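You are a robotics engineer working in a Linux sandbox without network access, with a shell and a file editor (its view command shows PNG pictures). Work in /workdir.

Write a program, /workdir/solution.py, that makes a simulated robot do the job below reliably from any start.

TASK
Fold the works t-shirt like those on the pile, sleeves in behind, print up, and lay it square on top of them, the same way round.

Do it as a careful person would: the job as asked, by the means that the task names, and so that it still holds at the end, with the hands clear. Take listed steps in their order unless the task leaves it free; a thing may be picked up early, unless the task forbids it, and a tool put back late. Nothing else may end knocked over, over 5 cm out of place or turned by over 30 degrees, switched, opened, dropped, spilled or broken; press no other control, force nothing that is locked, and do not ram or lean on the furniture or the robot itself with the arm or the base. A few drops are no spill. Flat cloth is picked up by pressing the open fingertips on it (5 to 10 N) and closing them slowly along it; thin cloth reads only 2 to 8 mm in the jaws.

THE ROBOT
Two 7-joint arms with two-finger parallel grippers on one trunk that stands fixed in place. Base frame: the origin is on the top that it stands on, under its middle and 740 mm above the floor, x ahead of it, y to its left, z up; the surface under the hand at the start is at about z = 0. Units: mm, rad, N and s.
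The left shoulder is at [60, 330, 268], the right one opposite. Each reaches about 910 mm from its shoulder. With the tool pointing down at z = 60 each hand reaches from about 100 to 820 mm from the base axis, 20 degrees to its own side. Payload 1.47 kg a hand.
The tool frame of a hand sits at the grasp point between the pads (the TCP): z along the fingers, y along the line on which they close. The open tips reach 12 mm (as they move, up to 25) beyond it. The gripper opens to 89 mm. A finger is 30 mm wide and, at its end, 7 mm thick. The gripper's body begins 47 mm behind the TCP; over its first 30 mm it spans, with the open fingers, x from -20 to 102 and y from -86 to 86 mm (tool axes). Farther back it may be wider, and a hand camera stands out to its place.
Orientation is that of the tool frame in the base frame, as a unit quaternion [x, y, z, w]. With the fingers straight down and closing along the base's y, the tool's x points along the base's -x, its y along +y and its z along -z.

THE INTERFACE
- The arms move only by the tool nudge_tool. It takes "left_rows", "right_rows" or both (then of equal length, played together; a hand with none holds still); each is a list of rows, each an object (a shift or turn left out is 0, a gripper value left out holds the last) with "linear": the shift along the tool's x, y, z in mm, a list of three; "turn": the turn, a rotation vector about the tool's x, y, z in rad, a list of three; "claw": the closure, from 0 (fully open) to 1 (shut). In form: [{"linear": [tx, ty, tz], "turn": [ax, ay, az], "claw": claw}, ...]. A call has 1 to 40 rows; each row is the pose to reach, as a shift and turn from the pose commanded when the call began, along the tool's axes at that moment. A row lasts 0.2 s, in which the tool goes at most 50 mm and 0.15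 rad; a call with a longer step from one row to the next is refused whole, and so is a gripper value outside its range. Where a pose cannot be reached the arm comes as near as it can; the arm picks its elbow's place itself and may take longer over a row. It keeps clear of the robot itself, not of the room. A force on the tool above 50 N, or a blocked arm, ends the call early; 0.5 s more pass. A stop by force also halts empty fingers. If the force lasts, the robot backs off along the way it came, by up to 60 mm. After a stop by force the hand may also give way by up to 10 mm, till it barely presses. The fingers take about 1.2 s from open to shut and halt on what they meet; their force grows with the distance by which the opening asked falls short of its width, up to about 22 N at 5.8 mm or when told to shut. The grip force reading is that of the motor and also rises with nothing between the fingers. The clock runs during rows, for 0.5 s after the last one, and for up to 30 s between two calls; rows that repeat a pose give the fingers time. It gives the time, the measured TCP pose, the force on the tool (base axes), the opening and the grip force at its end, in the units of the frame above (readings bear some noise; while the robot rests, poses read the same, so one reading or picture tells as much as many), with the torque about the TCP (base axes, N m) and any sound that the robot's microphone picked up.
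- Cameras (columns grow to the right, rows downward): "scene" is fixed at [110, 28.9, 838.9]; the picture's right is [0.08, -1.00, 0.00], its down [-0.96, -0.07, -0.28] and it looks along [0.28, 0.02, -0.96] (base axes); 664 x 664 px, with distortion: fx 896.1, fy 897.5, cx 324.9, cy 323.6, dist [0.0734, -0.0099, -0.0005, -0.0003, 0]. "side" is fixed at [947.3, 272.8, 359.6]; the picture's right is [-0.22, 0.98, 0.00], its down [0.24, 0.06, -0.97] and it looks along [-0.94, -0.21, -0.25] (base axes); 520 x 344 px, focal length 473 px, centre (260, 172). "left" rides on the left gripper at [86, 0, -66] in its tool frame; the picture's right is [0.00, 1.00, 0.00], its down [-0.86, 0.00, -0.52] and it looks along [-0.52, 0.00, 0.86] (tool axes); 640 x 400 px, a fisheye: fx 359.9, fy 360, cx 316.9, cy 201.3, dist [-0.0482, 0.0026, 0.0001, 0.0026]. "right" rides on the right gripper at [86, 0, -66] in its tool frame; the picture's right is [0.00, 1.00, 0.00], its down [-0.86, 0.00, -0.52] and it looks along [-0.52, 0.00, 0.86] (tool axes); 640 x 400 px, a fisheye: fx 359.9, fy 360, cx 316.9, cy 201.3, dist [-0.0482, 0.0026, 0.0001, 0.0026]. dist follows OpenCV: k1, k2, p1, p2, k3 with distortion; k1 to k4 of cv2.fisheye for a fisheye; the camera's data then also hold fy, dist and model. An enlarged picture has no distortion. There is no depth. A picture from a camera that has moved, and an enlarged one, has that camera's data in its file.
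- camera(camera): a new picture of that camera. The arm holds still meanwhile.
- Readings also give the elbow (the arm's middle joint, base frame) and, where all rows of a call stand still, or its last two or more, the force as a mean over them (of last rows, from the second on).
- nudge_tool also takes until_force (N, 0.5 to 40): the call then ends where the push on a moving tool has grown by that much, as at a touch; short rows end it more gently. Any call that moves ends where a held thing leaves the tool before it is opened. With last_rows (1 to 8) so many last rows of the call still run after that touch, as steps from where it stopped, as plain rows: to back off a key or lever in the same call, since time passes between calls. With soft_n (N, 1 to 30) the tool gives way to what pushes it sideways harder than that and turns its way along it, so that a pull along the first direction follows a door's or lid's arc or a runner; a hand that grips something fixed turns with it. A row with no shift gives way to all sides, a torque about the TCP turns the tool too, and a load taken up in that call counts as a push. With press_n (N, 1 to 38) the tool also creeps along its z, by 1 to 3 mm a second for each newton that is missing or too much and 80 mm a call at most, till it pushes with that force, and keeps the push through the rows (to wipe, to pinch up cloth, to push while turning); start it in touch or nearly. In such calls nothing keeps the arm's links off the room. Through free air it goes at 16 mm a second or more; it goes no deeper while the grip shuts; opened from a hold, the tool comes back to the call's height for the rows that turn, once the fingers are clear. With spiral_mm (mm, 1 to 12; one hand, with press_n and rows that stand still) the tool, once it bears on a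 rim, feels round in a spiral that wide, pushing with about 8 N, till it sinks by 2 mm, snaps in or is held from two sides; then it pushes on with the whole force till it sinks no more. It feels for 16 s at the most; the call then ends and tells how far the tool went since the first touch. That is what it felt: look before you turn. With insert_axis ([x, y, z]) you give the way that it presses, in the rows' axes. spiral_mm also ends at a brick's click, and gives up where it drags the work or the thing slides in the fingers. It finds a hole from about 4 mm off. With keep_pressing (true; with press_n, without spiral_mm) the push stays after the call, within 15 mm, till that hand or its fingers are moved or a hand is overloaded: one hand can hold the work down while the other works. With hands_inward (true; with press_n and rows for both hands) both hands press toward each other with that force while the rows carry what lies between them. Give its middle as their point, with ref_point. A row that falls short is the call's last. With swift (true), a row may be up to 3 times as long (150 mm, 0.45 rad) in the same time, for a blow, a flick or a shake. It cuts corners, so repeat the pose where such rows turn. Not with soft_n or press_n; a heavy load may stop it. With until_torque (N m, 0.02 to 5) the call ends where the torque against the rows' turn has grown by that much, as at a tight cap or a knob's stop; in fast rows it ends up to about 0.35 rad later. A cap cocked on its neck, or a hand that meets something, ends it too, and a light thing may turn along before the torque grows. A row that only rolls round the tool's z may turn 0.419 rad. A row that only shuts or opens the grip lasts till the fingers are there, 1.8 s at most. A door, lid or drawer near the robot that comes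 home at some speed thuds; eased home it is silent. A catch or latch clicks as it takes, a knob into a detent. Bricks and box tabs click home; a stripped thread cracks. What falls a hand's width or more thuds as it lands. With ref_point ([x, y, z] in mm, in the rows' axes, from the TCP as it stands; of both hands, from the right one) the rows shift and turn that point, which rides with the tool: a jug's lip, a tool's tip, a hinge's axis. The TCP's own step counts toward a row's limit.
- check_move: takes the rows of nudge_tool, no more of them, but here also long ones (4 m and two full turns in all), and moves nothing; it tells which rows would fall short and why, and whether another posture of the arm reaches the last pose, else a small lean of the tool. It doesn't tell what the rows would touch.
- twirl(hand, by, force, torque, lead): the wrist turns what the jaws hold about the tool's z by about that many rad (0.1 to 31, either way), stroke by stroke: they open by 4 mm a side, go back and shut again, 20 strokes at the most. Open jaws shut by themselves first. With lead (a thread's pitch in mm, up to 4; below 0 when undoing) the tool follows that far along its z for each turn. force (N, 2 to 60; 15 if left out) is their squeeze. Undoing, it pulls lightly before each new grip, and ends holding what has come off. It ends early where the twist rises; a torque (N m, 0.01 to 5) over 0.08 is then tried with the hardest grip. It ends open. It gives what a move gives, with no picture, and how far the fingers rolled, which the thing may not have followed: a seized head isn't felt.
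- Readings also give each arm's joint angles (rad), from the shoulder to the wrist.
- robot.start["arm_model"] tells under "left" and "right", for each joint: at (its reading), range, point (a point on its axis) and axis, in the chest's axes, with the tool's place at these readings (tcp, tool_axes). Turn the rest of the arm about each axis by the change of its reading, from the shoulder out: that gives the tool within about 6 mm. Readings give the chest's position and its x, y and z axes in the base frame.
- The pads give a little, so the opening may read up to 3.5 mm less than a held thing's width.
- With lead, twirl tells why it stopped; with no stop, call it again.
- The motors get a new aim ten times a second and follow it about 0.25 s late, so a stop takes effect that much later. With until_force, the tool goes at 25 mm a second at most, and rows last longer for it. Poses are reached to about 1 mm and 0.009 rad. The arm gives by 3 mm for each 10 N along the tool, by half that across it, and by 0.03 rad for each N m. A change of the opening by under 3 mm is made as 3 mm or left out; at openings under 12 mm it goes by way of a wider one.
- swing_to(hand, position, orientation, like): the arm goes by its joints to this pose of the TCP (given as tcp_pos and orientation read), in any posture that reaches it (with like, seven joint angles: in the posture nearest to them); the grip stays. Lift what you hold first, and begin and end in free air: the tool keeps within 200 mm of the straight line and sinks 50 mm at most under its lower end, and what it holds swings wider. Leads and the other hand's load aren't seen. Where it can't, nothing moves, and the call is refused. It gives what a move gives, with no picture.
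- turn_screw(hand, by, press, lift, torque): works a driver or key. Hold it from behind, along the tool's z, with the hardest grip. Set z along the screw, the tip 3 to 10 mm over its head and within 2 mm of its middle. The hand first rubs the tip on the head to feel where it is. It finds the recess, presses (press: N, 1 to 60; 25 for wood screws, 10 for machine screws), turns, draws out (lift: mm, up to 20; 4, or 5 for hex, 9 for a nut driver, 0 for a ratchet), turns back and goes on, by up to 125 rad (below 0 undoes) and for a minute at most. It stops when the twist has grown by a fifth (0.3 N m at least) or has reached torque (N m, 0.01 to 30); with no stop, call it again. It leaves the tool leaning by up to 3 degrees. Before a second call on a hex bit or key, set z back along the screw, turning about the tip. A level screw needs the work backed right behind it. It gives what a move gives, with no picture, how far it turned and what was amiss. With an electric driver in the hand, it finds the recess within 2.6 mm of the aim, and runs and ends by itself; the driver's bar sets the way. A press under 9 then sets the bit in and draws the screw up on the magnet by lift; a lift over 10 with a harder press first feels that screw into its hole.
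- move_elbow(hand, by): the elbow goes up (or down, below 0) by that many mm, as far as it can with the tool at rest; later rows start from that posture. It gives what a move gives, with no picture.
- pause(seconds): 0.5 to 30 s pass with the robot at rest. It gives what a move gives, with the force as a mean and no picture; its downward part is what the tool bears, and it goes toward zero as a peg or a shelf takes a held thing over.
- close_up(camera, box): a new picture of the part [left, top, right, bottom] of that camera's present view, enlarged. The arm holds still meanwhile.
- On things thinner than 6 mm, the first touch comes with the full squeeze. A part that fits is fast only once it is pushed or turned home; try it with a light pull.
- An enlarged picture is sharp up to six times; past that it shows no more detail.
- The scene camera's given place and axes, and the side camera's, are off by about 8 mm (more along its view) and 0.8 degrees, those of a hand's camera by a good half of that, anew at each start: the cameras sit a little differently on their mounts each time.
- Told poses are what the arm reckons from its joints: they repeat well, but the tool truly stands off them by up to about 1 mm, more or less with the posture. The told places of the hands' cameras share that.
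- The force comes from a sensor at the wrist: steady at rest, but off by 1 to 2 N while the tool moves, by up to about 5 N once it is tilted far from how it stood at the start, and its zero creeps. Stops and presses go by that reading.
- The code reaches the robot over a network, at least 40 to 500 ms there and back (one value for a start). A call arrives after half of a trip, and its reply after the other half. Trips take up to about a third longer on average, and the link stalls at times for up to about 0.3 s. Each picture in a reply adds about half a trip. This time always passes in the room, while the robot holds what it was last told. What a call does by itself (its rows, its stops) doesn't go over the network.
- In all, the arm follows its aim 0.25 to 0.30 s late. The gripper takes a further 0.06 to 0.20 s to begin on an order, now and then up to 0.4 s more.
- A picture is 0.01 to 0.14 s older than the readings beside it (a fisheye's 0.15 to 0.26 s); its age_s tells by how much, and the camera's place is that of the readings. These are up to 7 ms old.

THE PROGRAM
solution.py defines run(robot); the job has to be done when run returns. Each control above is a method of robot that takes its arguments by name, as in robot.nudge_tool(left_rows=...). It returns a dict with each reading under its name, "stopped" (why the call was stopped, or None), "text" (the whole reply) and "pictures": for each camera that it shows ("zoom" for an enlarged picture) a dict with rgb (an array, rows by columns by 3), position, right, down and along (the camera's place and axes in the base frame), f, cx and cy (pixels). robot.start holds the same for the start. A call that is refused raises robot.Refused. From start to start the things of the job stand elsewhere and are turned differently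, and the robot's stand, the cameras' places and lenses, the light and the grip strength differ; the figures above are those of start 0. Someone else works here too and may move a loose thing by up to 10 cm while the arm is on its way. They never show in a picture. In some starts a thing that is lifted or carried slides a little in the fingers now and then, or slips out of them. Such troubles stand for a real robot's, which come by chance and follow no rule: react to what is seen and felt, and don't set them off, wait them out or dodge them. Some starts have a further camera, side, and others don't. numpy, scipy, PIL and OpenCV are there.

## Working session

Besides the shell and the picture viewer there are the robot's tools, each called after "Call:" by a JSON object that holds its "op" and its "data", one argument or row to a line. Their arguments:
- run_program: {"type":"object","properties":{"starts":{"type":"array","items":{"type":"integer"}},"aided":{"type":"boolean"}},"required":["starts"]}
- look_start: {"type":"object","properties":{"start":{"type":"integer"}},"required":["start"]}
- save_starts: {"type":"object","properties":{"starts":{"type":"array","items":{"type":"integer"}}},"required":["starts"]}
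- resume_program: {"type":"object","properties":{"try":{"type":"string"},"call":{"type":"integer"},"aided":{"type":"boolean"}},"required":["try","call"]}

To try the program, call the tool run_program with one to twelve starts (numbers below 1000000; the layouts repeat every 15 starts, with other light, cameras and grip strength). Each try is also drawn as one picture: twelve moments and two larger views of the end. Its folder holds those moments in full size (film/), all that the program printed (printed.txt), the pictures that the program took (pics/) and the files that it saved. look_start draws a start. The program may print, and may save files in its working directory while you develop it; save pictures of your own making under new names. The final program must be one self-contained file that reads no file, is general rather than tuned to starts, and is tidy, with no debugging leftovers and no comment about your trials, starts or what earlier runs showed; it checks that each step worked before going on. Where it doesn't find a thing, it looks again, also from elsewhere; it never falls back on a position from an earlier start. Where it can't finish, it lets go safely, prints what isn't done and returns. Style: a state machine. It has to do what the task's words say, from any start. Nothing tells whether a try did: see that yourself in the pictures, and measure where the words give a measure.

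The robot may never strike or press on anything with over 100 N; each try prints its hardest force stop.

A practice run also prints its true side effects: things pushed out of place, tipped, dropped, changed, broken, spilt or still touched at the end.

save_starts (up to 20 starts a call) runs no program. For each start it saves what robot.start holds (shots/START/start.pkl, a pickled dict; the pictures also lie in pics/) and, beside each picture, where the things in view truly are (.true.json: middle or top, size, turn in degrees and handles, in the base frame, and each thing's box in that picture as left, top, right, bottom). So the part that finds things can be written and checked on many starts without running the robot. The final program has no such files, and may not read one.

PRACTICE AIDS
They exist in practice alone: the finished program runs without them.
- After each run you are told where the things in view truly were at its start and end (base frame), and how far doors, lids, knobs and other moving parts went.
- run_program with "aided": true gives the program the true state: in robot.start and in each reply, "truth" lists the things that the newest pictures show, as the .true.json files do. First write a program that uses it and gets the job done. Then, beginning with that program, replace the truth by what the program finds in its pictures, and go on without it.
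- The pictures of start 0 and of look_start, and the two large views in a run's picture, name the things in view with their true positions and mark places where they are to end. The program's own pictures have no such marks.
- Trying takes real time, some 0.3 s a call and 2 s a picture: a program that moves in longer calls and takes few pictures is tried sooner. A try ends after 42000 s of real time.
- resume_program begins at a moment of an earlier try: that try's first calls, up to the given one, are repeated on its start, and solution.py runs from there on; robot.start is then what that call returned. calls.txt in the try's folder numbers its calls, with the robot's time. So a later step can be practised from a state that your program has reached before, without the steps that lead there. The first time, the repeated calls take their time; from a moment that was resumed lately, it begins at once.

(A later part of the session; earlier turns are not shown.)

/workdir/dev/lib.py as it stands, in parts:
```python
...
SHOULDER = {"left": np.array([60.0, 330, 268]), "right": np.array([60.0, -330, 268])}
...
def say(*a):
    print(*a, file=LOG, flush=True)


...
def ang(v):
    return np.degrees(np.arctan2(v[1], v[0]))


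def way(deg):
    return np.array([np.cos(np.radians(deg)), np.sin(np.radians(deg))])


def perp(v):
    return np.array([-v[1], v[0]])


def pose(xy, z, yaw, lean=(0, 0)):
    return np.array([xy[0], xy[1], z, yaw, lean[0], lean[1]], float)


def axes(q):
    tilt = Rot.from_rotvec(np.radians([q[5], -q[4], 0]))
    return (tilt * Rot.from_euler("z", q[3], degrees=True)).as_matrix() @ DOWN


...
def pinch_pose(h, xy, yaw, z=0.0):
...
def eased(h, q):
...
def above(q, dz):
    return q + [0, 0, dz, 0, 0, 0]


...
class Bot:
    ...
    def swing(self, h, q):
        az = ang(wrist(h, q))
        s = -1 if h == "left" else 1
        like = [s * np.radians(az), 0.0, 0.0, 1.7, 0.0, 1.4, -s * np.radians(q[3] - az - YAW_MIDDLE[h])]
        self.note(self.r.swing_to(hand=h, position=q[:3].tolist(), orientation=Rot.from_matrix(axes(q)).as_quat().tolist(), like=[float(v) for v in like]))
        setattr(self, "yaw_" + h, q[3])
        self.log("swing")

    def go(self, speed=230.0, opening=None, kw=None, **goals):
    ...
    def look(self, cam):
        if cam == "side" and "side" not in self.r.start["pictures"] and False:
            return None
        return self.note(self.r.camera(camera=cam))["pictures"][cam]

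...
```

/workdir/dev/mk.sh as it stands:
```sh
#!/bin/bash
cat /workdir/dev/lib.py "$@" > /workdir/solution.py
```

View /workdir/pics/v.png

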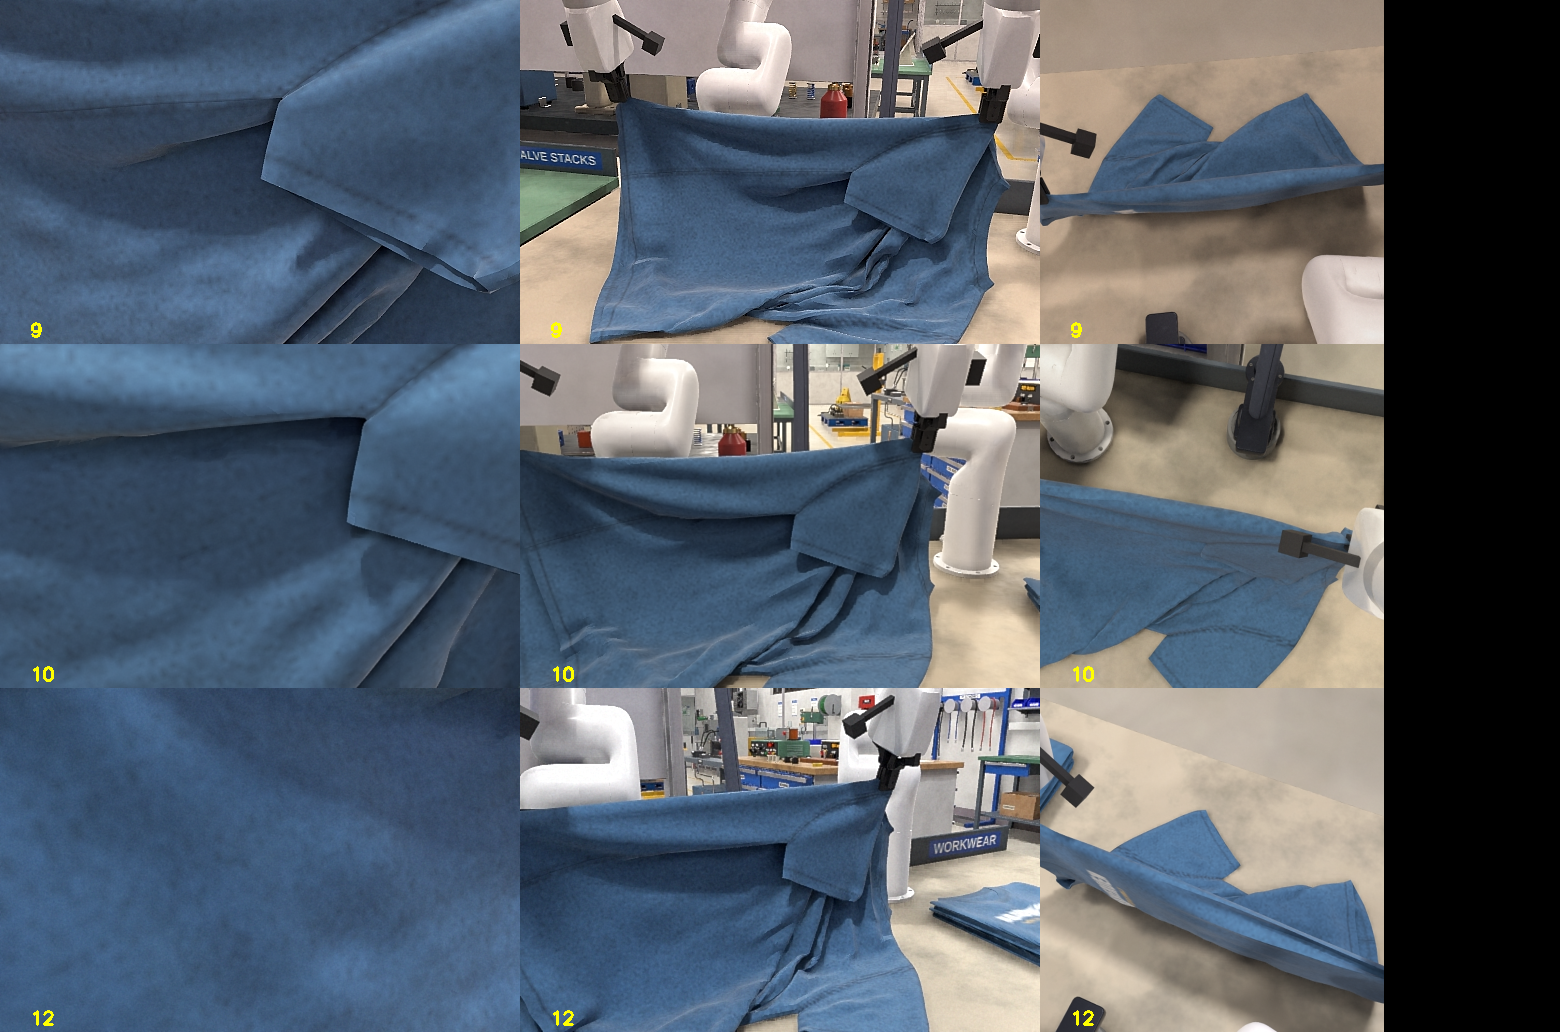

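```bash
cd /workdir; grep -n -A14 "def stretch" dev/e4.py; for s in 0 9 12; do echo == $s; (cat runs/006_start$s/log.txt 2>/dev/null || cat runs/006_start$s/printed.txt) | cut -c1-210 | head -30; done; for s in 3 7 0; do echo == $s; cut -c1-250 runs/009_start$s/log.txt | head -40; done
```

```text
11:def stretch(b, relax):
12-    d = unit(b.pos("left") - b.pos("right"))
13-    b.go(speed=25, kw=dict(until_force=3), left=(b.pos("left") + 50 * d,), right=(b.pos("right") - 50 * d,))
14-    span = np.linalg.norm(b.pos("left") - b.pos("right"))
15-    b.log(f"taut {span:.0f}")
16-    return span - relax
17-
18-
19-def fold_line_A(b, t, yn, pleat=False):
20-    hn, hp, sp, sn = [np.array(c[:2]) for c in t["own_corners"]]
21-    neck = np.array(t["neck"][:2])
22-    lat = unit(sp - neck)
23-    lat = Rot.from_euler("z", 0 if pleat else 10, degrees=True).as_matrix()[:2, :2] @ lat
24-    if pleat:
25-        lat = unit(sp - sn)
== 0
S1 640
[shut] t=8.3 real=307 | L [550.0, 305.0, 28.0] F[-0.9, 0.4, 7.0] w5.1 | R [586.0, -74.0, 27.0] F[-0.2, 0.0, 6.6] w4.7
[hang] t=12.3 real=511 | L [480.0, 336.0, 636.0] F[0.7, -2.8, 0.9] w4.3 | R [480.0, -82.0, 635.0] F[-1.0, -1.5, -1.1] w4.3
   truth {'own_corners': [[519.0, -85.0, 621.0], [519.0, 356.0, 626.0], [528.0, 388.0, 83.0], [509.0, -12.0, 114.0]], 'neck': [497.0, 107.0, 2.0], 'top_z': 648.0, 'lies_open': 0.1}
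   stopped: stopped in row 19 (right hand): the arm was blocked (upper arm on something outside); the commanded pose is now the meas
[laid] t=17.0 real=715 | L [593.0, -11.0, 286.0] F[0.9, -3.2, -0.3] w4.3 | R [275.0, -253.0, 287.0] F[0.3, 0.2, -0.2] w4.3
[released] t=19.6 real=793 | L [594.0, -7.0, 400.0] F[1.7, -0.5, 0.6] w40.6 | R [275.0, -252.0, 398.0] F[-0.2, -0.4, 0.3] w39.8
   truth {'own_corners': [[291.0, -380.0, 3.0], [568.0, -179.0, 2.0], [615.0, 312.0, 5.0], [456.0, -65.0, 27.0]], 'neck': [475.0, 91.0, 2.0], 'top_z': 45.0, 'lies_open': 0.41}
   points [565. 205.] [ 483. -211.] 67.64638903238878 35.965831218101826
[shut] t=33.3 real=1026 | L [566.0, 204.0, 29.0] F[-0.2, -1.6, 6.3] w4.3 | R [486.0, -210.0, 28.0] F[-0.5, 0.8, 7.2] w3.9
[hang] t=37.6 real=1309 | L [659.0, 190.0, 516.0] F[0.9, -11.2, 0.3] w3.9 | R [660.0, -322.0, 515.0] F[-0.1, 9.0, -0.9] w3.1
   stopped: stopped in row 4 (left hand): the force on the tool changed by as much as was asked; the commanded pose now lies on the 
[taut 507] t=38.9 real=1377 | L [659.0, 188.0, 516.0] F[0.9, -8.7, -0.1] w3.9 | R [659.0, -320.0, 516.0] F[0.0, 6.9, -1.0] w3.1
   truth {'own_corners': [[697.0, -354.0, 131.0], [691.0, -277.0, 418.0], [720.0, 185.0, 412.0], [721.0, 114.0, -21.0]], 'neck': [706.0, 227.0, 333.0], 'top_z': 516.0, 'lies_open': 0.12}
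[laid] t=44.1 real=1611 | L [256.0, 218.0, 34.0] F[0.3, -6.3, 2.2] w3.9 | R [256.0, -282.0, 33.0] F[-0.1, 7.0, 1.2] w2.7
[released] t=47.1 real=1738 | L [254.0, 220.0, 142.0] F[-0.6, -0.3, 0.6] w40.2 | R [254.0, -283.0, 141.0] F[-1.0, 0.9, -0.8] w40.2
   truth {'own_corners': [[593.0, -353.0, 5.0], [342.0, -237.0, 10.0], [346.0, 238.0, 40.0], [695.0, 130.0, -74.0]], 'neck': [411.0, 278.0, 5.0], 'top_z': 41.0, 'lies_open': 0.69}
== 9
V3 0.15
[shut] t=13.4 real=421 | L [205.0, 194.0, 30.0] F[-0.6, -0.9, 6.6] w4.5 | R [549.0, 86.0, 27.0] F[-0.3, -0.5, 7.1] w3.8
[hang] t=18.6 real=663 | L [660.0, 118.0, 646.0] F[0.7, -0.9, -0.3] w3.8 | R [662.0, -358.0, 557.0] F[0.1, 0.6, 0.2] w3.5
   stopped: stopped in row 11 (right hand): the force on the tool changed by as much as was asked; the commanded pose now lies on th
[taut 572] t=21.8 real=775 | L [659.0, 160.0, 654.0] F[0.6, -3.2, -1.1] w3.8 | R [662.0, -402.0, 548.0] F[-0.2, 3.2, 0.7] w3.5
   truth {'own_corners': [[682.0, -391.0, 86.0], [683.0, -425.0, 537.0], [697.0, 172.0, 636.0], [688.0, 43.0, -6.0]], 'neck': [708.0, 186.0, 312.0], 'top_z': 650.0, 'lies_open': 0.09}
   stopped: stopped in row 20 (right hand): the arm was blocked (upper arm on something outside); the commanded pose is now the meas
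[laid] t=28.4 real=1015 | L [267.0, 120.0, 296.0] F[0.0, -0.9, -0.9] w3.8 | R [279.0, -422.0, 198.0] F[-0.2, 0.9, 0.2] w3.5
[released] t=30.9 real=1081 | L [267.0, 121.0, 406.0] F[-0.1, 0.2, 0.0] w40.0 | R [279.0, -422.0, 309.0] F[0.2, 0.3, 0.1] w39.7
   truth {'own_corners': [[583.0, -503.0, 2.0], [258.0, -464.0, 9.0], [263.0, 61.0, 32.0], [664.0, 23.0, -95.0]], 'neck': [414.0, 175.0, 2.0], 'top_z': 48.0, 'lies_open': 0.72}
== 12
direct 0
   points [140.  31.] [521.  41.] 96.84277341263095 102.32691050473939
   ! left  row 16 (row 16: joint 1, 7 at its end (1 is at the shoulder); short by 7.0 mm and 0.087 rad)
   ! left  row 1 (row 1: joint 1, 7 at its end (1 is at the shoulder); short by 16.0 mm and 0.07 rad)
[shut] t=7.4 real=27 | L [203.0, 42.0, 213.0] F[0.0, 0.1, -0.1] w0.0 | R [492.0, -23.0, 203.0] F[0.1, 0.6, -0.5] w0.0
   ! left  row 4 (row 4: joint 2, 7 at its end (1 is at the shoulder); short by 18.0 mm and 0.105 rad)
[hang] t=9.9 real=41 | L [145.0, 34.0, 106.0] F[0.0, -0.2, -0.1] w0.0 | R [523.0, 19.0, 117.0] F[0.3, 0.2, -0.5] w0.0
[taut 478] t=12.7 real=52 | L [95.0, 36.0, 105.0] F[-0.1, -0.1, -0.1] w0.0 | R [573.0, 18.0, 119.0] F[-0.1, 0.4, -0.5] w0.0
   truth {'own_corners': [[618.0, -289.0, 10.0], [526.0, 132.0, 2.0], [136.0, 198.0, 7.0], [199.0, -327.0, 40.0]], 'neck': [161.0, -99.0, 2.0], 'top_z': 56.0, 'lies_open': 0.57}
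   ! left  row 2 (row 2: joint 2, 7 at its end (1 is at the shoulder); short by 31.0 mm and 0.122 rad)
[laid] t=14.8 real=66 | L [121.0, 43.0, 116.0] F[0.0, -0.2, -0.1] w0.0 | R [582.0, -10.0, 138.0] F[0.3, 1.1, -0.1] w0.0
[released] t=17.9 real=79 | L [121.0, 43.0, 227.0] F[0.0, 0.0, 0.2] w40.2 | R [583.0, -12.0, 249.0] F[0.0, 0.3, -0.4] w40.2
   ! left  row 1 (row 1: joint 1, 7 at its end (1 is at the shoulder); short by 5.0 mm and 0.017 rad)
   truth {'own_corners': [[618.0, -289.0, 10.0], [526.0, 132.0, 2.0], [136.0, 198.0, 7.0], [199.0, -327.0, 40.0]], 'neck': [161.0, -99.0, 2.0], 'top_z': 56.0, 'lies_open': 0.57}
== 3
#1 swing t=2.6/6 | [419, 540, 400, 30, -10, 0] F[0.4, 0.1, -0.1] w88.8 e[88, 362, 563] j0.5 | [357, -294, 352, 0, 0, 0] F[0.1, -0.2, 0.0] w88.8 e[-10, -489, 509] j1.0
#3 swing t=5.5/16 | [516, 100, 230, 16, 0, 0] F[0.0, 0.2, -0.1] w88.8 e[150, 302, 551] j0.1 | [356, -294, 352, 0, 0, 0] F[0.2, -0.2, -0.1] w88.8 e[-11, -489, 509] j1.0
#4 swing t=8.6/25 | [516, 100, 230, 16, 0, 0] F[0.0, 0.0, -0.4] w88.8 e[150, 303, 551] j0.1 | [340, -150, 230, -98, 0, 0] F[0.5, -0.1, 0.1] w88.8 e[43, -449, 541] j1.2
#5 move t=12.4/38 | [516, 53, 59, 17, 0, 0] F[0.0, 0.3, -0.1] w45.2 e[230, 280, 507] j0.2 | [157, 106, 63, -99, 5, 30] F[0.2, -0.3, 0.5] w45.2 e[133, -237, 541] j0.5  
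#6 move t=13.6/61 | [517, 54, 31, 16, 0, 0] F[0.2, 0.0, -0.1] w45.2 e[244, 275, 495] j0.2 | [156, 104, 35, -99, 5, 30] F[0.2, -0.2, 0.3] w45.2 e[169, -214, 520] j0.5  
#7 shut t=20.1/412 | [518, 53, 27, 16, 0, 0] F[-0.4, -1.2, 7.3] w4.0 e[246, 275, 494] j0.2 | [157, 109, 31, -99, 5, 30] F[-0.2, -1.5, 9.9] w4.0 e[171, -208, 515] j0.6
#10 move t=27.0/812 | [660, 175, 536, 90, 55, 0] F[0.3, -4.7, -0.4] w4.0 e[90, 315, 564] j0.0 | [660, -378, 567, -19, 55, 0] F[-0.1, 5.1, -2.0] w3.3 e[145, -530, 471] j1.8  
#11 move t=31.5/1013 | [241, 182, 111, 91, -25, 0] F[0.6, -4.4, -0.8] w4.0 e[11, 320, 562] j0.2 | [243, -375, 137, -20, -24, 1] F[-0.1, 3.5, -0.2] w2.6 e[-14, -599, 372] j1.1  
#12 move t=32.6/1065 | [234, 180, 50, 90, -25, 0] F[0.0, -4.6, -0.2] w4.0 e[64, 310, 565] j0.2 | [234, -381, 60, -20, -25, 0] F[0.0, 4.2, 0.1] w2.6 e[-15, -603, 361] j1.1  
#13 move t=35.2/1157 | [257, 181, 116, 90, -25, 0] F[0.2, -0.2, -0.3] w34.0 e[26, 318, 563] j0.1 | [256, -381, 126, -20, -25, 0] F[0.0, -0.7, -0.1] w33.7 e[3, -600, 379] j1.2  
#14 move t=36.7/1179 | [341, 180, 260, 90, 0, 0] F[-0.3, 0.0, -0.3] w88.4 e[-57, 328, 542] j0.1 | [341, -381, 261, -20, -6, 1] F[0.1, -0.1, -0.1] w88.4 e[16, -594, 398] j1.3  
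#15 swing t=39.2/1185 | [400, 130, 440, 0, -17, 0] F[0.2, 0.0, -0.3] w88.4 e[116, 305, 559] j0.2 | [340, -381, 260, -20, -6, 1] F[0.0, -0.1, 0.0] w88.4 e[16, -594, 398] j1.3
#16 swing t=41.4/1192 | [400, 131, 440, 0, -17, 0] F[0.3, -0.2, -0.3] w88.4 e[116, 305, 559] j0.2 | [400, -229, 440, -5, -17, 0] F[0.1, -0.3, -0.4] w88.4 e[88, -335, 564] j0.7
   truth [[606, 237, 14], [146, 115, 2], [186, -395, 20], [678, -220, -176]] [533, -429, 2] 36 [[186, -395, 20], [657, -387, -1], [608, 237, 2], [146, 115, 2]]
#19 swing t=44.7/1203 | [509, 192, 230, 104, 0, 0] F[0.3, -0.2, -0.2] w88.4 e[110, 315, 561] j0.2 | [400, -230, 440, -5, -17, 0] F[0.1, -0.4, -0.2] w88.4 e[88, -335, 564] j0.7
#20 swing t=46.6/1210 | [509, 192, 230, 104, 0, 0] F[0.3, -0.2, -0.4] w88.4 e[110, 314, 561] j0.2 | [661, -354, 230, -76, 0, 0] F[0.0, -0.2, 0.1] w88.4 e[236, -338, 508] j-0.1
#21 move t=48.4/1215 | [510, 192, 60, 105, 0, 0] F[0.1, -0.5, 0.0] w45.2 e[184, 293, 536] j0.3 | [661, -353, 60, -76, 0, 0] F[0.1, -0.1, 0.2] w44.6 e[276, -342, 472] j-0.1  
#22 move t=49.5/1228 | [508, 191, 30, 104, 0, 0] F[0.3, -0.3, -0.3] w45.2 e[201, 289, 527] j0.3 | [661, -353, 30, -76, 0, 0] F[0.1, -0.3, -0.2] w44.6 e[286, -343, 461] j-0.1  
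#23 shut t=52.8/1357 | [510, 191, 28, 104, 1, 0] F[0.4, -0.6, 6.0] w4.3 e[203, 288, 526] j0.3 | [662, -352, 18, -76, 0, 0] F[0.1, -0.1, 7.1] w0.0 e[291, -343, 455] j-0.1
#26 move t=57.4/1592 | [662, 182, 465, 91, 54, 0] F[0.0, 0.1, -1.3] w4.0 e[89, 321, 564] j0.2 | [658, -426, 466, -90, 55, 0] F[0.2, 0.1, -1.0] w0.0 e[71, -333, 566] j-0.1  
#28 move t=61.7/1788 | [246, 183, 293, 90, -20, 0] F[0.5, 0.3, -0.6] w3.6 e[-54, 364, 541] j0.3 | [245, -425, 296, -90, -23, 2] F[0.0, -0.6, 0.1] w0.0 e[-59, -307, 540] j-0.2  
   truth [[237, 220, 188], [375, 266, 2], [668, 118, -178], [680, 146, 25]] [679, 145, -108] 283 [[692, 87, -59], [693, 224, -136], [237, 220, 188], [230, 158, 251]]
#31 move t=66.2/1972 | [580, 181, 41, 90, -30, 0] F[0.8, -0.1, 0.0] w3.6 e[317, 273, 407] j0.2 | [580, -424, 41, -90, -30, 0] F[0.0, -0.6, -0.2] w0.0 e[315, -366, 418] j-0.1  
#34 move t=69.0/2067 | [607, 180, 106, 90, -30, 0] F[0.1, -0.4, 0.1] w33.7 e[325, 273, 390] j0.2 | [607, -423, 105, -90, -30, 0] F[0.0, -0.6, 0.5] w34.0 e[321, -366, 406] j-0.1  
#35 move t=71.5/2110 | [502, 180, 259, 90, 0, 0] F[0.1, -0.1, -0.3] w88.8 e[103, 316, 562] j0.3 | [501, -423, 260, -90, 0, 0] F[0.1, -0.2, -0.2] w88.8 e[89, -336, 564] j-0.2  
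#36 swing t=74.8/2117 | [401, 130, 440, 0, -17, 0] F[0.1, -0.4, -0.2] w88.8 e[116, 304, 559] j0.4 | [501, -423, 260, -90, 0, 0] F[0.1, 0.0, -0.2] w88.8 e[89, -336, 564] j-0.2
#37 swing t=76.8/2122 | [401, 130, 440, 0, -17, 0] F[0.0, -0.3, 0.0] w88.8 e[116, 304, 559] j0.4 | [400, -230, 440, -5, -17, 0] F[0.4, 0.0, -0.1] w88.8 e[89, -333, 564] j0.7
   truth [[703, 284, -687], [734, 273, -738], [590, 128, -739], [781, 173, -739]] [676, 192, -736] -617 [[617, 81, -708], [806, 158, -735], [635, 370, -733], [518, 293, -721]]
#40 swing t=83.2/2139 | [401, 130, 440, 0, -17, 0] F[0.0, -0.3, -0.1] w88.8 e[116, 304, 559] j0.4 | [431, -330, 260, -270, 0, 45] F[0.0, -0.2, 0.4] w88.8 e[53, -354, 565] j0.1
#41 swing t=86.4/2145 | [831, 506, 230, 154, 25, 6] F[0.2, 0.0, 0.1] w88.8 e[317, 389, 407] j-0.2 | [431, -330, 260, -270, 0, 45] F[0.0, -0.1, 0.4] w88.8 e[53, -354, 565] j0.1
#42 move t=88.8/2150 | [830, 507, 64, 154, 27, -13] F[0.0, 0.1, -0.2] w60.1 e[329, 434, 342] j-0.4 | [431, -330, 260, -270, 0, 45] F[-0.1, 0.0, 0.4] w88.8 e[53, -354, 565] j0.1  
#43 move t=90.7/2155 | [831, 506, 34, 154, 27, -13] F[0.0, 0.0, -0.1] w60.1 e[333, 435, 324] j-0.4 | [431, -330, 260, -270, 0, 45] F[-0.1, -0.2, 0.4] w88.8 e[53, -354, 565] j0.1  
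#44 shut t=93.1/2161 | [835, 504, 25, 154, 27, -13] F[0.1, 0.2, -0.4] w0.0 e[336, 432, 310] j-0.4 | [431, -330, 260, -270, 0, 45] F[-0.1, -0.1, 0.3] w88.8 e[53, -354, 565] j0.1
#46 move t=98.7/2179 | [431, 98, 430, 154, 0, 0] F[0.7, -0.2, -0.3] w0.0 e[81, 310, 564] j0.3 | [430, -330, 260, -270, 0, 45] F[0.2, -0.2, 0.4] w88.8 e[52, -354, 565] j0.1  
#50 move t=101.7/2192 | [429, 251, 450, 98, -10, -2] F[0.3, -0.1, -0.1] w0.0 e[80, 326, 565] j0.2 | [430, -330, 260, -270, 0, 45] F[0.1, -0.2, 0.4] w88.8 e[52, -354, 565] j0.1  
#54 move t=108.5/2215 | [538, 427, 80, 98, -35, -5] F[0.3, -0.4, -0.1] w0.0 e[299, 345, 444] j-0.0 | [430, -330, 260, -270, 0, 45] F[0.0, -0.2, 0.4] w88.8 e[52, -354, 565] j0.1  
#58 move t=111.5/2226 | [568, 431, 141, 98, -35, -5] F[0.2, -0.3, -0.7] w34.0 e[310, 353, 428] j-0.0 | [430, -330, 260, -270, 0, 45] F[0.2, -0.2, 0.4] w88.8 e[52, -354, 565] j0.1  
#59 move t=112.8/2229 | [569, 431, 242, 98, -33, -4] F[-0.1, -0.1, -1.1] w88.8 e[301, 359, 440] j-0.1 | [430, -330, 260, -270, 0, 45] F[0.1, -0.2, 0.4] w88.8 e[52, -354, 565] j0.1  
#60 swing t=114.9/2234 | [396, 402, 400, 30, -15, 0] F[0.2, -0.2, -0.2] w88.8 e[50, 349, 565] j0.2 | [430, -330, 260, -270, 0, 45] F[0.1, -0.2, 0.5] w88.8 e[52, -354, 565] j0.1
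== 7
#1 swing t=2.2/6 | [419, 541, 400, 30, -10, 0] F[0.2, 0.1, -0.5] w89.0 e[89, 361, 563] j0.4 | [397, -295, 285, 0, 0, 0] F[0.2, -0.1, -0.1] w89.0 e[21, -495, 513] j1.1
#3 swing t=5.0/17 | [509, 100, 230, 22, 0, 0] F[-0.4, 0.4, -0.4] w89.0 e[141, 300, 553] j0.2 | [397, -296, 285, 0, 0, 0] F[0.0, 0.0, 0.0] w89.0 e[21, -495, 512] j1.1
#4 swing t=8.2/27 | [509, 100, 230, 22, 0, 0] F[-0.1, 0.3, -0.1] w89.0 e[141, 300, 553] j0.2 | [340, -150, 230, -93, 0, 0] F[0.1, -0.2, 0.2] w89.0 e[54, -460, 536] j1.3
#5 move t=11.9/37 | [509, 60, 59, 21, 0, 0] F[-0.3, 0.0, -0.2] w44.5 e[223, 277, 511] j0.2 | [146, 79, 64, -94, 2, 30] F[0.6, 0.0, 0.2] w45.4 e[54, -247, 554] j1.8  
#6 move t=13.1/63 | [510, 59, 32, 21, 0, 0] F[-0.1, 0.0, 0.0] w44.5 e[237, 274, 501] j0.2 | [146, 78, 35, -94, 2, 30] F[0.2, 0.3, 0.3] w45.4 e[45, -220, 544] j1.9  
#7 shut t=19.5/365 | [512, 58, 27, 21, 1, 0] F[0.1, -0.8, 6.8] w3.8 e[238, 272, 499] j0.2 | [146, 84, 31, -94, 2, 30] F[1.0, 0.3, 6.6] w3.5 e[42, -213, 541] j1.9
#10 move t=25.9/676 | [662, 178, 534, 90, 55, 0] F[-0.3, -4.6, 0.4] w3.5 e[92, 316, 564] j0.1 | [664, -371, 569, -19, 55, 0] F[-1.2, 3.4, -1.7] w3.5 e[79, -371, 562] j0.9  
#11 move t=30.7/878 | [242, 184, 111, 90, -25, 0] F[0.2, -5.1, -0.1] w3.5 e[13, 323, 562] j0.2 | [241, -375, 140, -20, -25, 1] F[0.9, 4.8, -0.5] w3.5 e[-46, -452, 518] j0.6  
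#12 move t=31.8/934 | [234, 180, 50, 90, -25, 0] F[0.0, -5.4, -0.1] w3.5 e[65, 312, 565] j0.2 | [234, -382, 61, -20, -25, 0] F[0.2, 4.8, 0.5] w3.5 e[6, -428, 544] j0.7  
#13 move t=34.4/1028 | [256, 182, 116, 90, -25, 0] F[-0.4, -0.1, -0.2] w33.6 e[28, 321, 564] j0.2 | [257, -381, 128, -20, -25, 0] F[0.8, -0.7, 0.1] w33.6 e[-21, -441, 532] j0.7  
#14 move t=36.2/1044 | [340, 183, 260, 90, 0, 0] F[-0.1, 0.1, -0.4] w89.0 e[-56, 336, 542] j0.2 | [340, -381, 259, -20, -6, 1] F[0.1, -0.3, 0.0] w89.0 e[-54, -457, 512] j0.7  
#15 swing t=38.8/1052 | [400, 130, 440, 0, -17, 0] F[0.0, 0.0, -0.2] w89.0 e[116, 305, 559] j0.3 | [340, -381, 258, -20, -6, 1] F[0.2, -0.3, 0.0] w89.0 e[-54, -457, 512] j0.7
#16 swing t=40.7/1058 | [400, 130, 440, 0, -17, 0] F[0.1, 0.2, -0.1] w89.0 e[116, 305, 559] j0.3 | [400, -230, 440, -5, -17, 0] F[0.6, -0.4, 0.3] w89.0 e[88, -336, 564] j0.7
   truth [[638, 241, 14], [188, 191, 2], [205, -369, 8], [680, -221, -164]] [509, -419, 2] 39 [[183, -361, 6], [658, -370, -4], [638, 241, 14], [188, 191, 2]]
#19 swing t=44.0/1069 | [538, 205, 230, 99, 0, 0] F[-0.1, 0.2, -0.2] w89.0 e[135, 318, 556] j-0.1 | [400, -229, 440, -5, -17, 0] F[0.6, -0.6, 0.2] w89.0 e[87, -336, 564] j0.7
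#20 swing t=46.3/1077 | [538, 204, 230, 99, 0, 0] F[0.0, 0.2, -0.3] w89.0 e[135, 318, 556] j-0.1 | [643, -354, 230, -80, 0, 0] F[0.1, 0.0, 0.3] w89.0 e[219, -337, 519] j-0.0
#21 move t=48.2/1082 | [538, 203, 58, 99, 0, 0] F[0.1, 0.0, 0.3] w44.8 e[209, 319, 526] j-0.0 | [644, -354, 59, -80, 0, 0] F[0.1, -0.2, -0.2] w45.1 e[265, -340, 484] j-0.1  
#22 move t=49.3/1091 | [538, 204, 31, 99, 0, 0] F[0.0, 0.0, 0.0] w44.8 e[224, 319, 516] j-0.0 | [644, -354, 32, -81, 0, 0] F[0.1, -0.5, 0.0] w45.1 e[275, -341, 473] j-0.1  
#23 shut t=52.7/1207 | [540, 204, 27, 100, 1, 0] F[-0.8, -0.1, 6.2] w3.8 e[227, 318, 514] j-0.0 | [645, -354, 27, -81, 0, 0] F[-0.3, 0.0, 6.5] w1.9 e[277, -341, 471] j-0.1
#26 move t=57.0/1372 | [661, 178, 466, 90, 55, 0] F[-0.4, -0.2, -0.3] w3.5 e[85, 314, 564] j-0.1 | [663, -426, 464, -90, 54, 0] F[-1.0, -0.6, -1.5] w1.9 e[77, -334, 565] j-0.1  
#28 move t=61.5/1576 | [245, 180, 294, 90, -20, 0] F[0.3, -0.5, -0.9] w3.5 e[-69, 324, 536] j0.1 | [246, -424, 294, -90, -23, 2] F[0.8, 0.1, -0.3] w1.9 e[-60, -308, 540] j-0.2  
   truth [[246, 212, 190], [366, 214, 2], [493, -312, 1], [293, -330, 64]] [244, -448, 133] 286 [[237, -465, 212], [501, -303, 2], [366, 214, 2], [232, 209, 217]]
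#31 move t=66.0/1780 | [580, 182, 41, 90, -30, 0] F[-0.1, -0.2, -0.1] w3.5 e[322, 297, 405] j0.1 | [579, -424, 41, -90, -30, 0] F[0.8, -0.3, 0.2] w1.9 e[314, -365, 420] j-0.1  
#34 move t=69.6/1887 | [607, 182, 105, 90, -30, 0] F[0.1, -0.2, 0.1] w33.6 e[329, 290, 388] j0.1 | [607, -424, 106, -90, -30, 0] F[0.9, -0.7, 0.3] w33.9 e[321, -366, 407] j-0.1  
#35 move t=72.1/1893 | [500, 182, 260, 90, 0, 0] F[-0.3, 0.1, -0.1] w89.0 e[99, 314, 563] j0.0 | [502, -424, 260, -90, 0, 0] F[0.0, 0.1, -0.1] w89.0 e[89, -336, 564] j-0.2  
#36 swing t=75.4/1902 | [400, 130, 440, 0, -17, 0] F[-0.2, 0.1, -0.1] w89.0 e[116, 306, 559] j0.1 | [502, -424, 260, -90, 0, 0] F[0.1, 0.1, -0.2] w89.0 e[89, -336, 564] j-0.2
#37 swing t=77.5/1907 | [400, 130, 440, 0, -17, 0] F[-0.3, 0.0, -0.1] w89.0 e[116, 306, 559] j0.1 | [401, -230, 440, -5, -17, 0] F[0.8, -0.6, 0.2] w89.0 e[89, -333, 564] j0.7
   truth [[497, 210, 2], [418, 212, 2], [526, -310, 1], [420, -334, 5]] [432, -448, 2] 30 [[318, -448, 16], [565, -436, 5], [580, 206, 14], [313, 217, 2]]
#40 swing t=84.0/1926 | [400, 130, 440, 0, -17, 0] F[0.0, -0.1, 0.0] w89.0 e[116, 306, 559] j0.1 | [430, -330, 260, -270, 0, 45] F[0.8, -0.3, 0.2] w89.0 e[52, -354, 565] j0.1
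#41 swing t=88.5/1938 | [446, 100, 230, 178, 0, 0] F[0.0, 0.2, -0.2] w89.0 e[91, 318, 564] j0.8 | [430, -330, 260, -270, 0, 45] F[0.8, -0.3, 0.3] w89.0 e[52, -354, 565] j0.1
#42 move t=90.6/1942 | [445, -99, 60, 178, 0, 0] F[0.3, 0.2, 0.0] w60.2 e[173, 163, 487] j1.0 | [430, -330, 260, -270, 0, 45] F[0.8, -0.2, 0.1] w89.0 e[52, -354, 565] j0.1  
#43 move t=91.8/1960 | [445, -98, 31, 178, 0, 0] F[0.1, -0.1, -0.1] w60.2 e[178, 152, 476] j1.0 | [430, -330, 260, -270, 0, 45] F[0.8, -0.2, 0.3] w89.0 e[52, -354, 565] j0.1  
#44 shut t=95.5/2085 | [447, -100, 28, 178, 0, 0] F[-0.3, -0.7, 7.0] w3.8 e[178, 151, 474] j1.0 | [430, -330, 260, -270, 0, 45] F[0.7, -0.3, 0.3] w89.0 e[52, -354, 565] j0.1
#46 move t=101.2/2238 | [432, 99, 427, 177, 0, 0] F[0.2, -0.2, -1.1] w3.8 e[90, 319, 564] j0.9 | [430, -330, 260, -270, 0, 45] F[0.9, -0.2, 0.3] w89.0 e[52, -354, 565] j0.1  
#50 move t=104.7/2336 | [430, 251, 450, 107, -9, -3] F[0.0, 0.4, -1.1] w3.5 e[83, 352, 564] j0.9 | [430, -330, 260, -270, 0, 45] F[1.1, -0.2, 0.3] w89.0 e[52, -354, 565] j0.1  
#54 move t=111.5/2584 | [571, 481, 80, 107, -34, -10] F[-1.0, -0.1, 0.8] w3.5 e[340, 337, 369] j0.1 | [430, -330, 260, -270, 0, 45] F[0.9, -0.1, 0.1] w89.0 e[52, -354, 565] j0.1  
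#58 move t=115.0/2685 | [596, 489, 133, 107, -34, -10] F[-0.3, 0.1, -0.2] w33.6 e[342, 414, 313] j-0.2 | [430, -330, 260, -270, 0, 45] F[0.7, -0.3, 0.4] w89.0 e[52, -354, 565] j0.1 ['left  row 4 (row 4: the arm is stretched; short by 10.0 mm and 0.0 
#59 move t=117.1/2690 | [596, 490, 233, 107, -22, -7] F[0.0, 0.0, -0.3] w89.0 e[308, 350, 431] j0.1 | [430, -330, 260, -270, 0, 45] F[0.8, -0.3, 0.3] w89.0 e[52, -354, 565] j0.1  
#60 swing t=119.3/2696 | [436, 429, 400, 30, -15, 0] F[-0.1, 0.3, 0.2] w89.0 e[97, 343, 563] j0.2 | [430, -330, 260, -270, 0, 45] F[0.8, -0.2, 0.4] w89.0 e[52, -354, 565] j0.1
   truth [[340, 393, 46], [319, 435, 40], [264, 354, 40], [305, 399, 63]] [228, 374, 80] 105 [[283, 267, 38], [580, 389, 54], [531, 518, 49], [180, 459, 47]]
== 0
#1 swing t=1.7/5 | [420, 541, 400, 30, -10, 0] F[-0.4, 0.2, -0.1] w88.9 e[92, 361, 562] j0.5 | [463, 0, 280, 0, 0, 0] F[0.0, 0.1, -0.1] w88.9 e[137, -275, 550] j0.5
#3 swing t=4.2/14 | [558, 304, 230, 10, 0, 0] F[-0.1, 0.1, 0.2] w88.9 e[141, 329, 554] j-0.1 | [462, 0, 280, 0, 0, 0] F[-0.1, 0.0, 0.0] w88.9 e[137, -275, 550] j0.5
#4 swing t=7.2/24 | [558, 304, 230, 10, 0, 0] F[-0.2, 0.2, 0.0] w88.9 e[141, 330, 555] j-0.1 | [340, -150, 230, -105, 0, 0] F[0.0, 0.0, -0.1] w88.9 e[36, -441, 543] j1.1
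#5 move t=10.4/35 | [558, 304, 132, 10, 0, 0] F[-0.3, 0.1, 0.5] w45.2 e[172, 332, 544] j-0.1 | [219, 328, 140, -105, 7, 26] F[-0.4, 0.3, 0.5] w45.2 e[82, -139, 495] j1.5 ['right row 12 (row 12: the arm would meet the other arm; short by 25.0 mm and 0
#6 move t=12.6/42 | [557, 304, 59, 10, 0, 0] F[-0.4, -0.1, 0.5] w45.2 e[207, 296, 525] j0.3 | [205, 394, 63, -105, 8, 29] F[-0.3, -0.1, 0.5] w45.2 e[83, -78, 425] j1.5  
#7 move t=13.8/76 | [558, 304, 31, 10, 0, 0] F[-0.5, -0.4, 0.0] w45.2 e[223, 293, 514] j0.3 | [204, 393, 35, -105, 8, 29] F[-0.7, 0.1, 0.4] w45.2 e[85, -70, 411] j1.5  
#8 shut t=17.1/231 | [560, 304, 27, 10, 0, 0] F[0.1, -0.9, 6.2] w3.5 e[226, 294, 513] j0.3 | [207, 401, 31, -105, 8, 30] F[-0.1, -0.3, 7.7] w3.9 e[88, -65, 401] j1.5
#11 move t=22.9/521 | [659, 210, 536, 89, 55, -1] F[0.8, -5.8, 1.0] w3.1 e[81, 328, 565] j0.3 | [660, -338, 570, -19, 55, 0] F[-0.3, 2.6, -1.6] w3.5 e[76, -379, 561] j1.0  
#12 move t=27.4/736 | [241, 215, 112, 91, -25, 0] F[-0.9, -4.4, 0.1] w3.1 e[11, 359, 560] j0.5 | [241, -342, 139, -20, -25, 1] F[-1.1, 5.4, -1.4] w3.5 e[-35, -472, 512] j0.8  
#13 move t=28.6/791 | [234, 215, 50, 90, -25, 0] F[-0.5, -5.9, 0.9] w3.1 e[59, 335, 566] j0.5 | [235, -346, 60, -20, -25, 0] F[-1.2, 6.1, -1.0] w3.5 e[14, -442, 540] j0.8  
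#14 move t=31.2/888 | [256, 216, 115, 90, -25, 0] F[-1.0, 0.1, 0.4] w34.3 e[27, 352, 563] j0.5 | [257, -346, 126, -21, -25, -1] F[-0.9, 0.8, -1.0] w33.5 e[-10, -457, 528] j0.8  
#15 move t=32.6/899 | [341, 216, 260, 90, 0, 0] F[-0.4, 0.0, 0.1] w88.9 e[-50, 380, 540] j0.4 | [341, -346, 260, -21, -6, 0] F[-0.1, 0.5, -0.1] w88.9 e[-39, -472, 510] j0.8  
#16 swing t=35.1/906 | [400, 130, 440, 0, -17, 0] F[-0.6, 0.2, 0.0] w88.9 e[115, 305, 560] j0.3 | [341, -346, 259, -21, -6, 0] F[-0.3, 0.4, -0.1] w88.9 e[-39, -472, 510] j0.8
#17 swing t=37.1/912 | [400, 130, 440, 0, -17, 0] F[-0.8, 0.1, -0.2] w88.9 e[115, 305, 559] j0.3 | [400, -229, 440, -5, -17, 0] F[-0.6, 0.6, -0.7] w88.9 e[88, -335, 564] j0.7
   truth [[592, 273, 14], [141, 116, 2], [196, -358, 1], [680, -184, -169]] [533, -399, 2] 44 [[240, -396, 15], [657, -356, -1], [593, 273, 2], [141, 116, 2]]
#20 swing t=40.1/924 | [496, 226, 230, 106, 0, 0] F[-0.1, -0.1, 0.2] w88.9 e[93, 328, 564] j0.5 | [400, -230, 440, -5, -17, 0] F[-0.7, 0.6, -0.6] w88.9 e[88, -335, 564] j0.7
#21 swing t=42.0/930 | [496, 225, 230, 106, 0, 0] F[0.0, -0.1, 0.2] w88.9 e[93, 328, 564] j0.5 | [660, -320, 229, -74, 0, 0] F[-0.3, 0.1, -0.1] w88.9 e[234, -328, 510] j0.0
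#22 move t=43.7/935 | [496, 226, 59, 106, 0, 0] F[-0.2, -0.2, 0.5] w45.2 e[167, 287, 543] j0.5 | [660, -320, 60, -74, 0, 0] F[0.0, 0.1, 0.1] w44.9 e[275, -330, 474] j-0.0  
#23 move t=44.8/949 | [496, 225, 31, 106, 0, 0] F[-0.3, 0.1, 0.5] w45.2 e[184, 279, 534] j0.5 | [659, -321, 31, -74, 0, 0] F[-0.3, 0.2, -0.5] w44.9 e[285, -330, 463] j-0.0  
#24 shut t=48.1/1080 | [498, 224, 28, 105, 1, 0] F[-0.2, -0.1, 7.1] w4.3 e[186, 278, 533] j0.5 | [662, -321, 21, -74, 1, 0] F[4.5, 0.1, 3.3] w0.0 e[289, -329, 458] j-0.0
#27 move t=52.2/1244 | [661, 214, 465, 90, 55, 1] F[1.1, -1.6, -0.3] w3.9 e[81, 332, 565] j0.4 | [662, -391, 466, -90, 54, 0] F[-0.2, -1.7, -0.6] w0.0 e[71, -332, 566] j-0.1  
#29 move t=56.4/1416 | [244, 216, 296, 90, -21, 1] F[-0.4, 0.3, 0.4] w3.9 e[-44, 401, 538] j0.5 | [246, -390, 294, -90, -25, 2] F[-0.8, 0.9, -0.7] w0.0 e[-60, -318, 540] j-0.1  
   truth [[228, 260, 194], [361, 316, 3], [648, 108, -173], [673, 249, 22]] [670, 177, -116] 285 [[710, 106, -78], [693, 295, -138], [219, 255, 185], [235, 191, 250]]
#32 move t=60.5/1647 | [580, 216, 40, 90, -31, 0] F[-1.9, -0.3, 4.2] w3.9 e[312, 257, 410] j0.3 | [581, -391, 42, -90, -30, 0] F[-1.5, 1.4, -0.8] w0.0 e[314, -352, 422] j-0.1  
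#35 move t=62.9/1789 | [606, 216, 102, 90, -31, 0] F[-1.9, 0.0, 0.0] w33.9 e[321, 267, 396] j0.3 | [607, -391, 106, -90, -30, 0] F[-1.5, 1.0, -1.5] w33.9 e[319, -352, 412] j-0.1  
#36 move t=65.4/1894 | [500, 215, 260, 90, 0, 0] F[-0.3, 0.3, 0.2] w88.5 e[92, 327, 564] j0.5 | [500, -390, 261, -90, 0, 0] F[-0.2, 0.2, 0.0] w88.5 e[82, -333, 565] j-0.1  
#37 swing t=67.8/1899 | [401, 130, 440, 0, -17, 0] F[-0.9, 0.5, 0.7] w88.5 e[116, 302, 559] j0.6 | [500, -390, 261, -90, 0, 0] F[-0.3, 0.2, 0.0] w88.5 e[82, -333, 565] j-0.1
#38 swing t=69.8/1905 | [401, 130, 440, 0, -17, 0] F[-0.8, 0.0, 0.4] w88.5 e[117, 302, 559] j0.6 | [400, -230, 440, -5, -17, 0] F[-1.1, 0.8, -0.4] w88.5 e[88, -333, 564] j0.6
   truth [[849, 330, -736], [827, 184, -688], [582, 200, -739], [743, 303, -739]] [695, 219, -738] -615 [[588, 140, -739], [911, 150, -718], [900, 314, -738], [624, 293, -736]]
```

```bash
cd /workdir/dev; cat > e8.py <<'E'

def pts(t):
    return [np.array(c[:2], float) for c in t["own_corners"]] + [np.array(t["neck"][:2], float)]


def ready(b, **goals):
    for h, q in goals.items():
        b.swing(h, eased(h, pose((max(q[0], 340), max(q[1], 100) if h == "left" else min(q[1], -150)), 230, q[3])))


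def held(h, xy, z, yaw, lean=(0, 0)):
    q = pose(xy, z, yaw, lean)
    for _ in range(3):
        q[:3] = np.r_[xy, z] - 24 * axes(q)[:, 2]
        q = eased(h, q)
    return q


def pair(p, a, z, back, u=118):
    d = u * perp(way(a))
    return held("left", p + d, z, 180 + 90 + a, -back * way(a)), held("right", p - d, z, -180 + 90 + a, -back * way(a))


def run(robot):
    b = Bot(robot)
    t = [t for t in robot.start["truth"] if "own_corners" in t][0]
    hn, hp, sp, sn, neck = pts(t)
    rot = ang(hp - hn) - 95
    at = lambda a, c: neck + a * way(rot) + c * way(rot + 90)
    try:
        b.swing("left", pose((420, 520), 480, 0, (-27, 0)))
        b.swing("right", pose((420, -20), 480, -5, (-27, 0)))
        b.look("left")
        pile = max([p for p in b.last["truth"] if "size" in p], key=lambda p: p["centre"][2])
        pc, pa = np.array(pile["centre"][:2], float), pile["yaw"] - 90
        say("pile", pile)
        b.look("right")
        b.swing("right", pose((330, -60), 420, -180, (25, 0))); b.look("right")
        b.swing("right", pose((380, -150), 380, -90, (0, 25))); b.look("right")
        b.swing("right", pose((420, -330), 400, -5, (-27, 0)))
        b.swing("left", pose((330, 480), 420, 180, (25, 0))); b.look("left")
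        b.swing("left", pose((420, 100), 480, 0, (-27, 0))); b.look("left")
        b.swing("left", pose((330, 100), 420, 180, (25, 0))); b.look("left")
        ql, qr = pinch_pose("left", at(-17, 93), 180 + rot), pinch_pose("right", at(389, 77), rot + 10)
        ready(b, left=ql, right=qr)
        b.go(opening=89, left=above(ql, 150), right=above(qr, 150))
        b.look("left"); b.look("right")
        b.go(left=above(ql, 60), right=above(qr, 60))
        b.look("left"); b.look("right")
        b.go(left=above(ql, 200), right=above(qr, 200))
        yc = min(pc[1] - 143 - 186 * abs(np.sin(np.radians(pa))) - 30, 300)
        yl, yr = yc - 32, yc - 660
        for x, z, ln in [(660, 540, 55), (670, 320, 25), (430, 300, 0), (220, 305, -25), (280, 295, -25), (380, 212, -25), (480, 150, -30)]:
            b.go(left=pose((x, yl), z, 90, (ln, 0)), right=pose((x, yr), z, -90, (ln, 0)))
        c = np.array([423, yc - 378])
        ql, qr = pinch_pose("left", c + [118, 0], 180), pinch_pose("right", c - [118, 0], -180)
        ready(b, left=ql, right=qr)
        b.go(opening=20, left=above(ql, 90), right=above(qr, 90))
        a, l = way(pa), perp(way(pa))
        d = 0
        while np.linalg.norm(pc + 180 * a - (118 + d) * l - SHOULDER["right"][:2]) > 865:
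            d += 5
        e = pc - d * l - 186 * a
        say("shift", d)
        P = [pair(c + [0, 60], -90, 200, 0), pair(c + [0, 170], -60, 400, 0), pair(np.array([400, 200]), -20, 425, 10), pair(e + 110 * a, pa, 425, 20)]
        P += [pair(e + s * a, pa, 39 + z, 25) for s, z in ((0, 380), (35, 340), (120, 275), (205, 195), (305, 78), (362, 45))]
        for p in P:
            b.go(speed=180, left=p[0], right=p[1])
            say("   want", p[0].round().tolist(), p[1].round().tolist())
            if p is P[4]:
                b.look("scene"); b.look("side")
    except (Stopped, robot.Refused) as e:
        print("stopped", b.n, str(e)[:200])
E
./mk.sh e8.py; python3 fake.py 0 3 5 14 2 2>&1 | cut -c1-400
```

```text
===== 0
#46 move t=36.1/0 | [578, 622,
===== 3
#46 move t=35.9/0 | [534, 544,
===== 5
#46 move t=36.1/0 | [546, 628,
===== 14
#46 move t=34.7/0 | [641, 456,
===== 2
#46 move t=35.5/0 | [496, 632,
```

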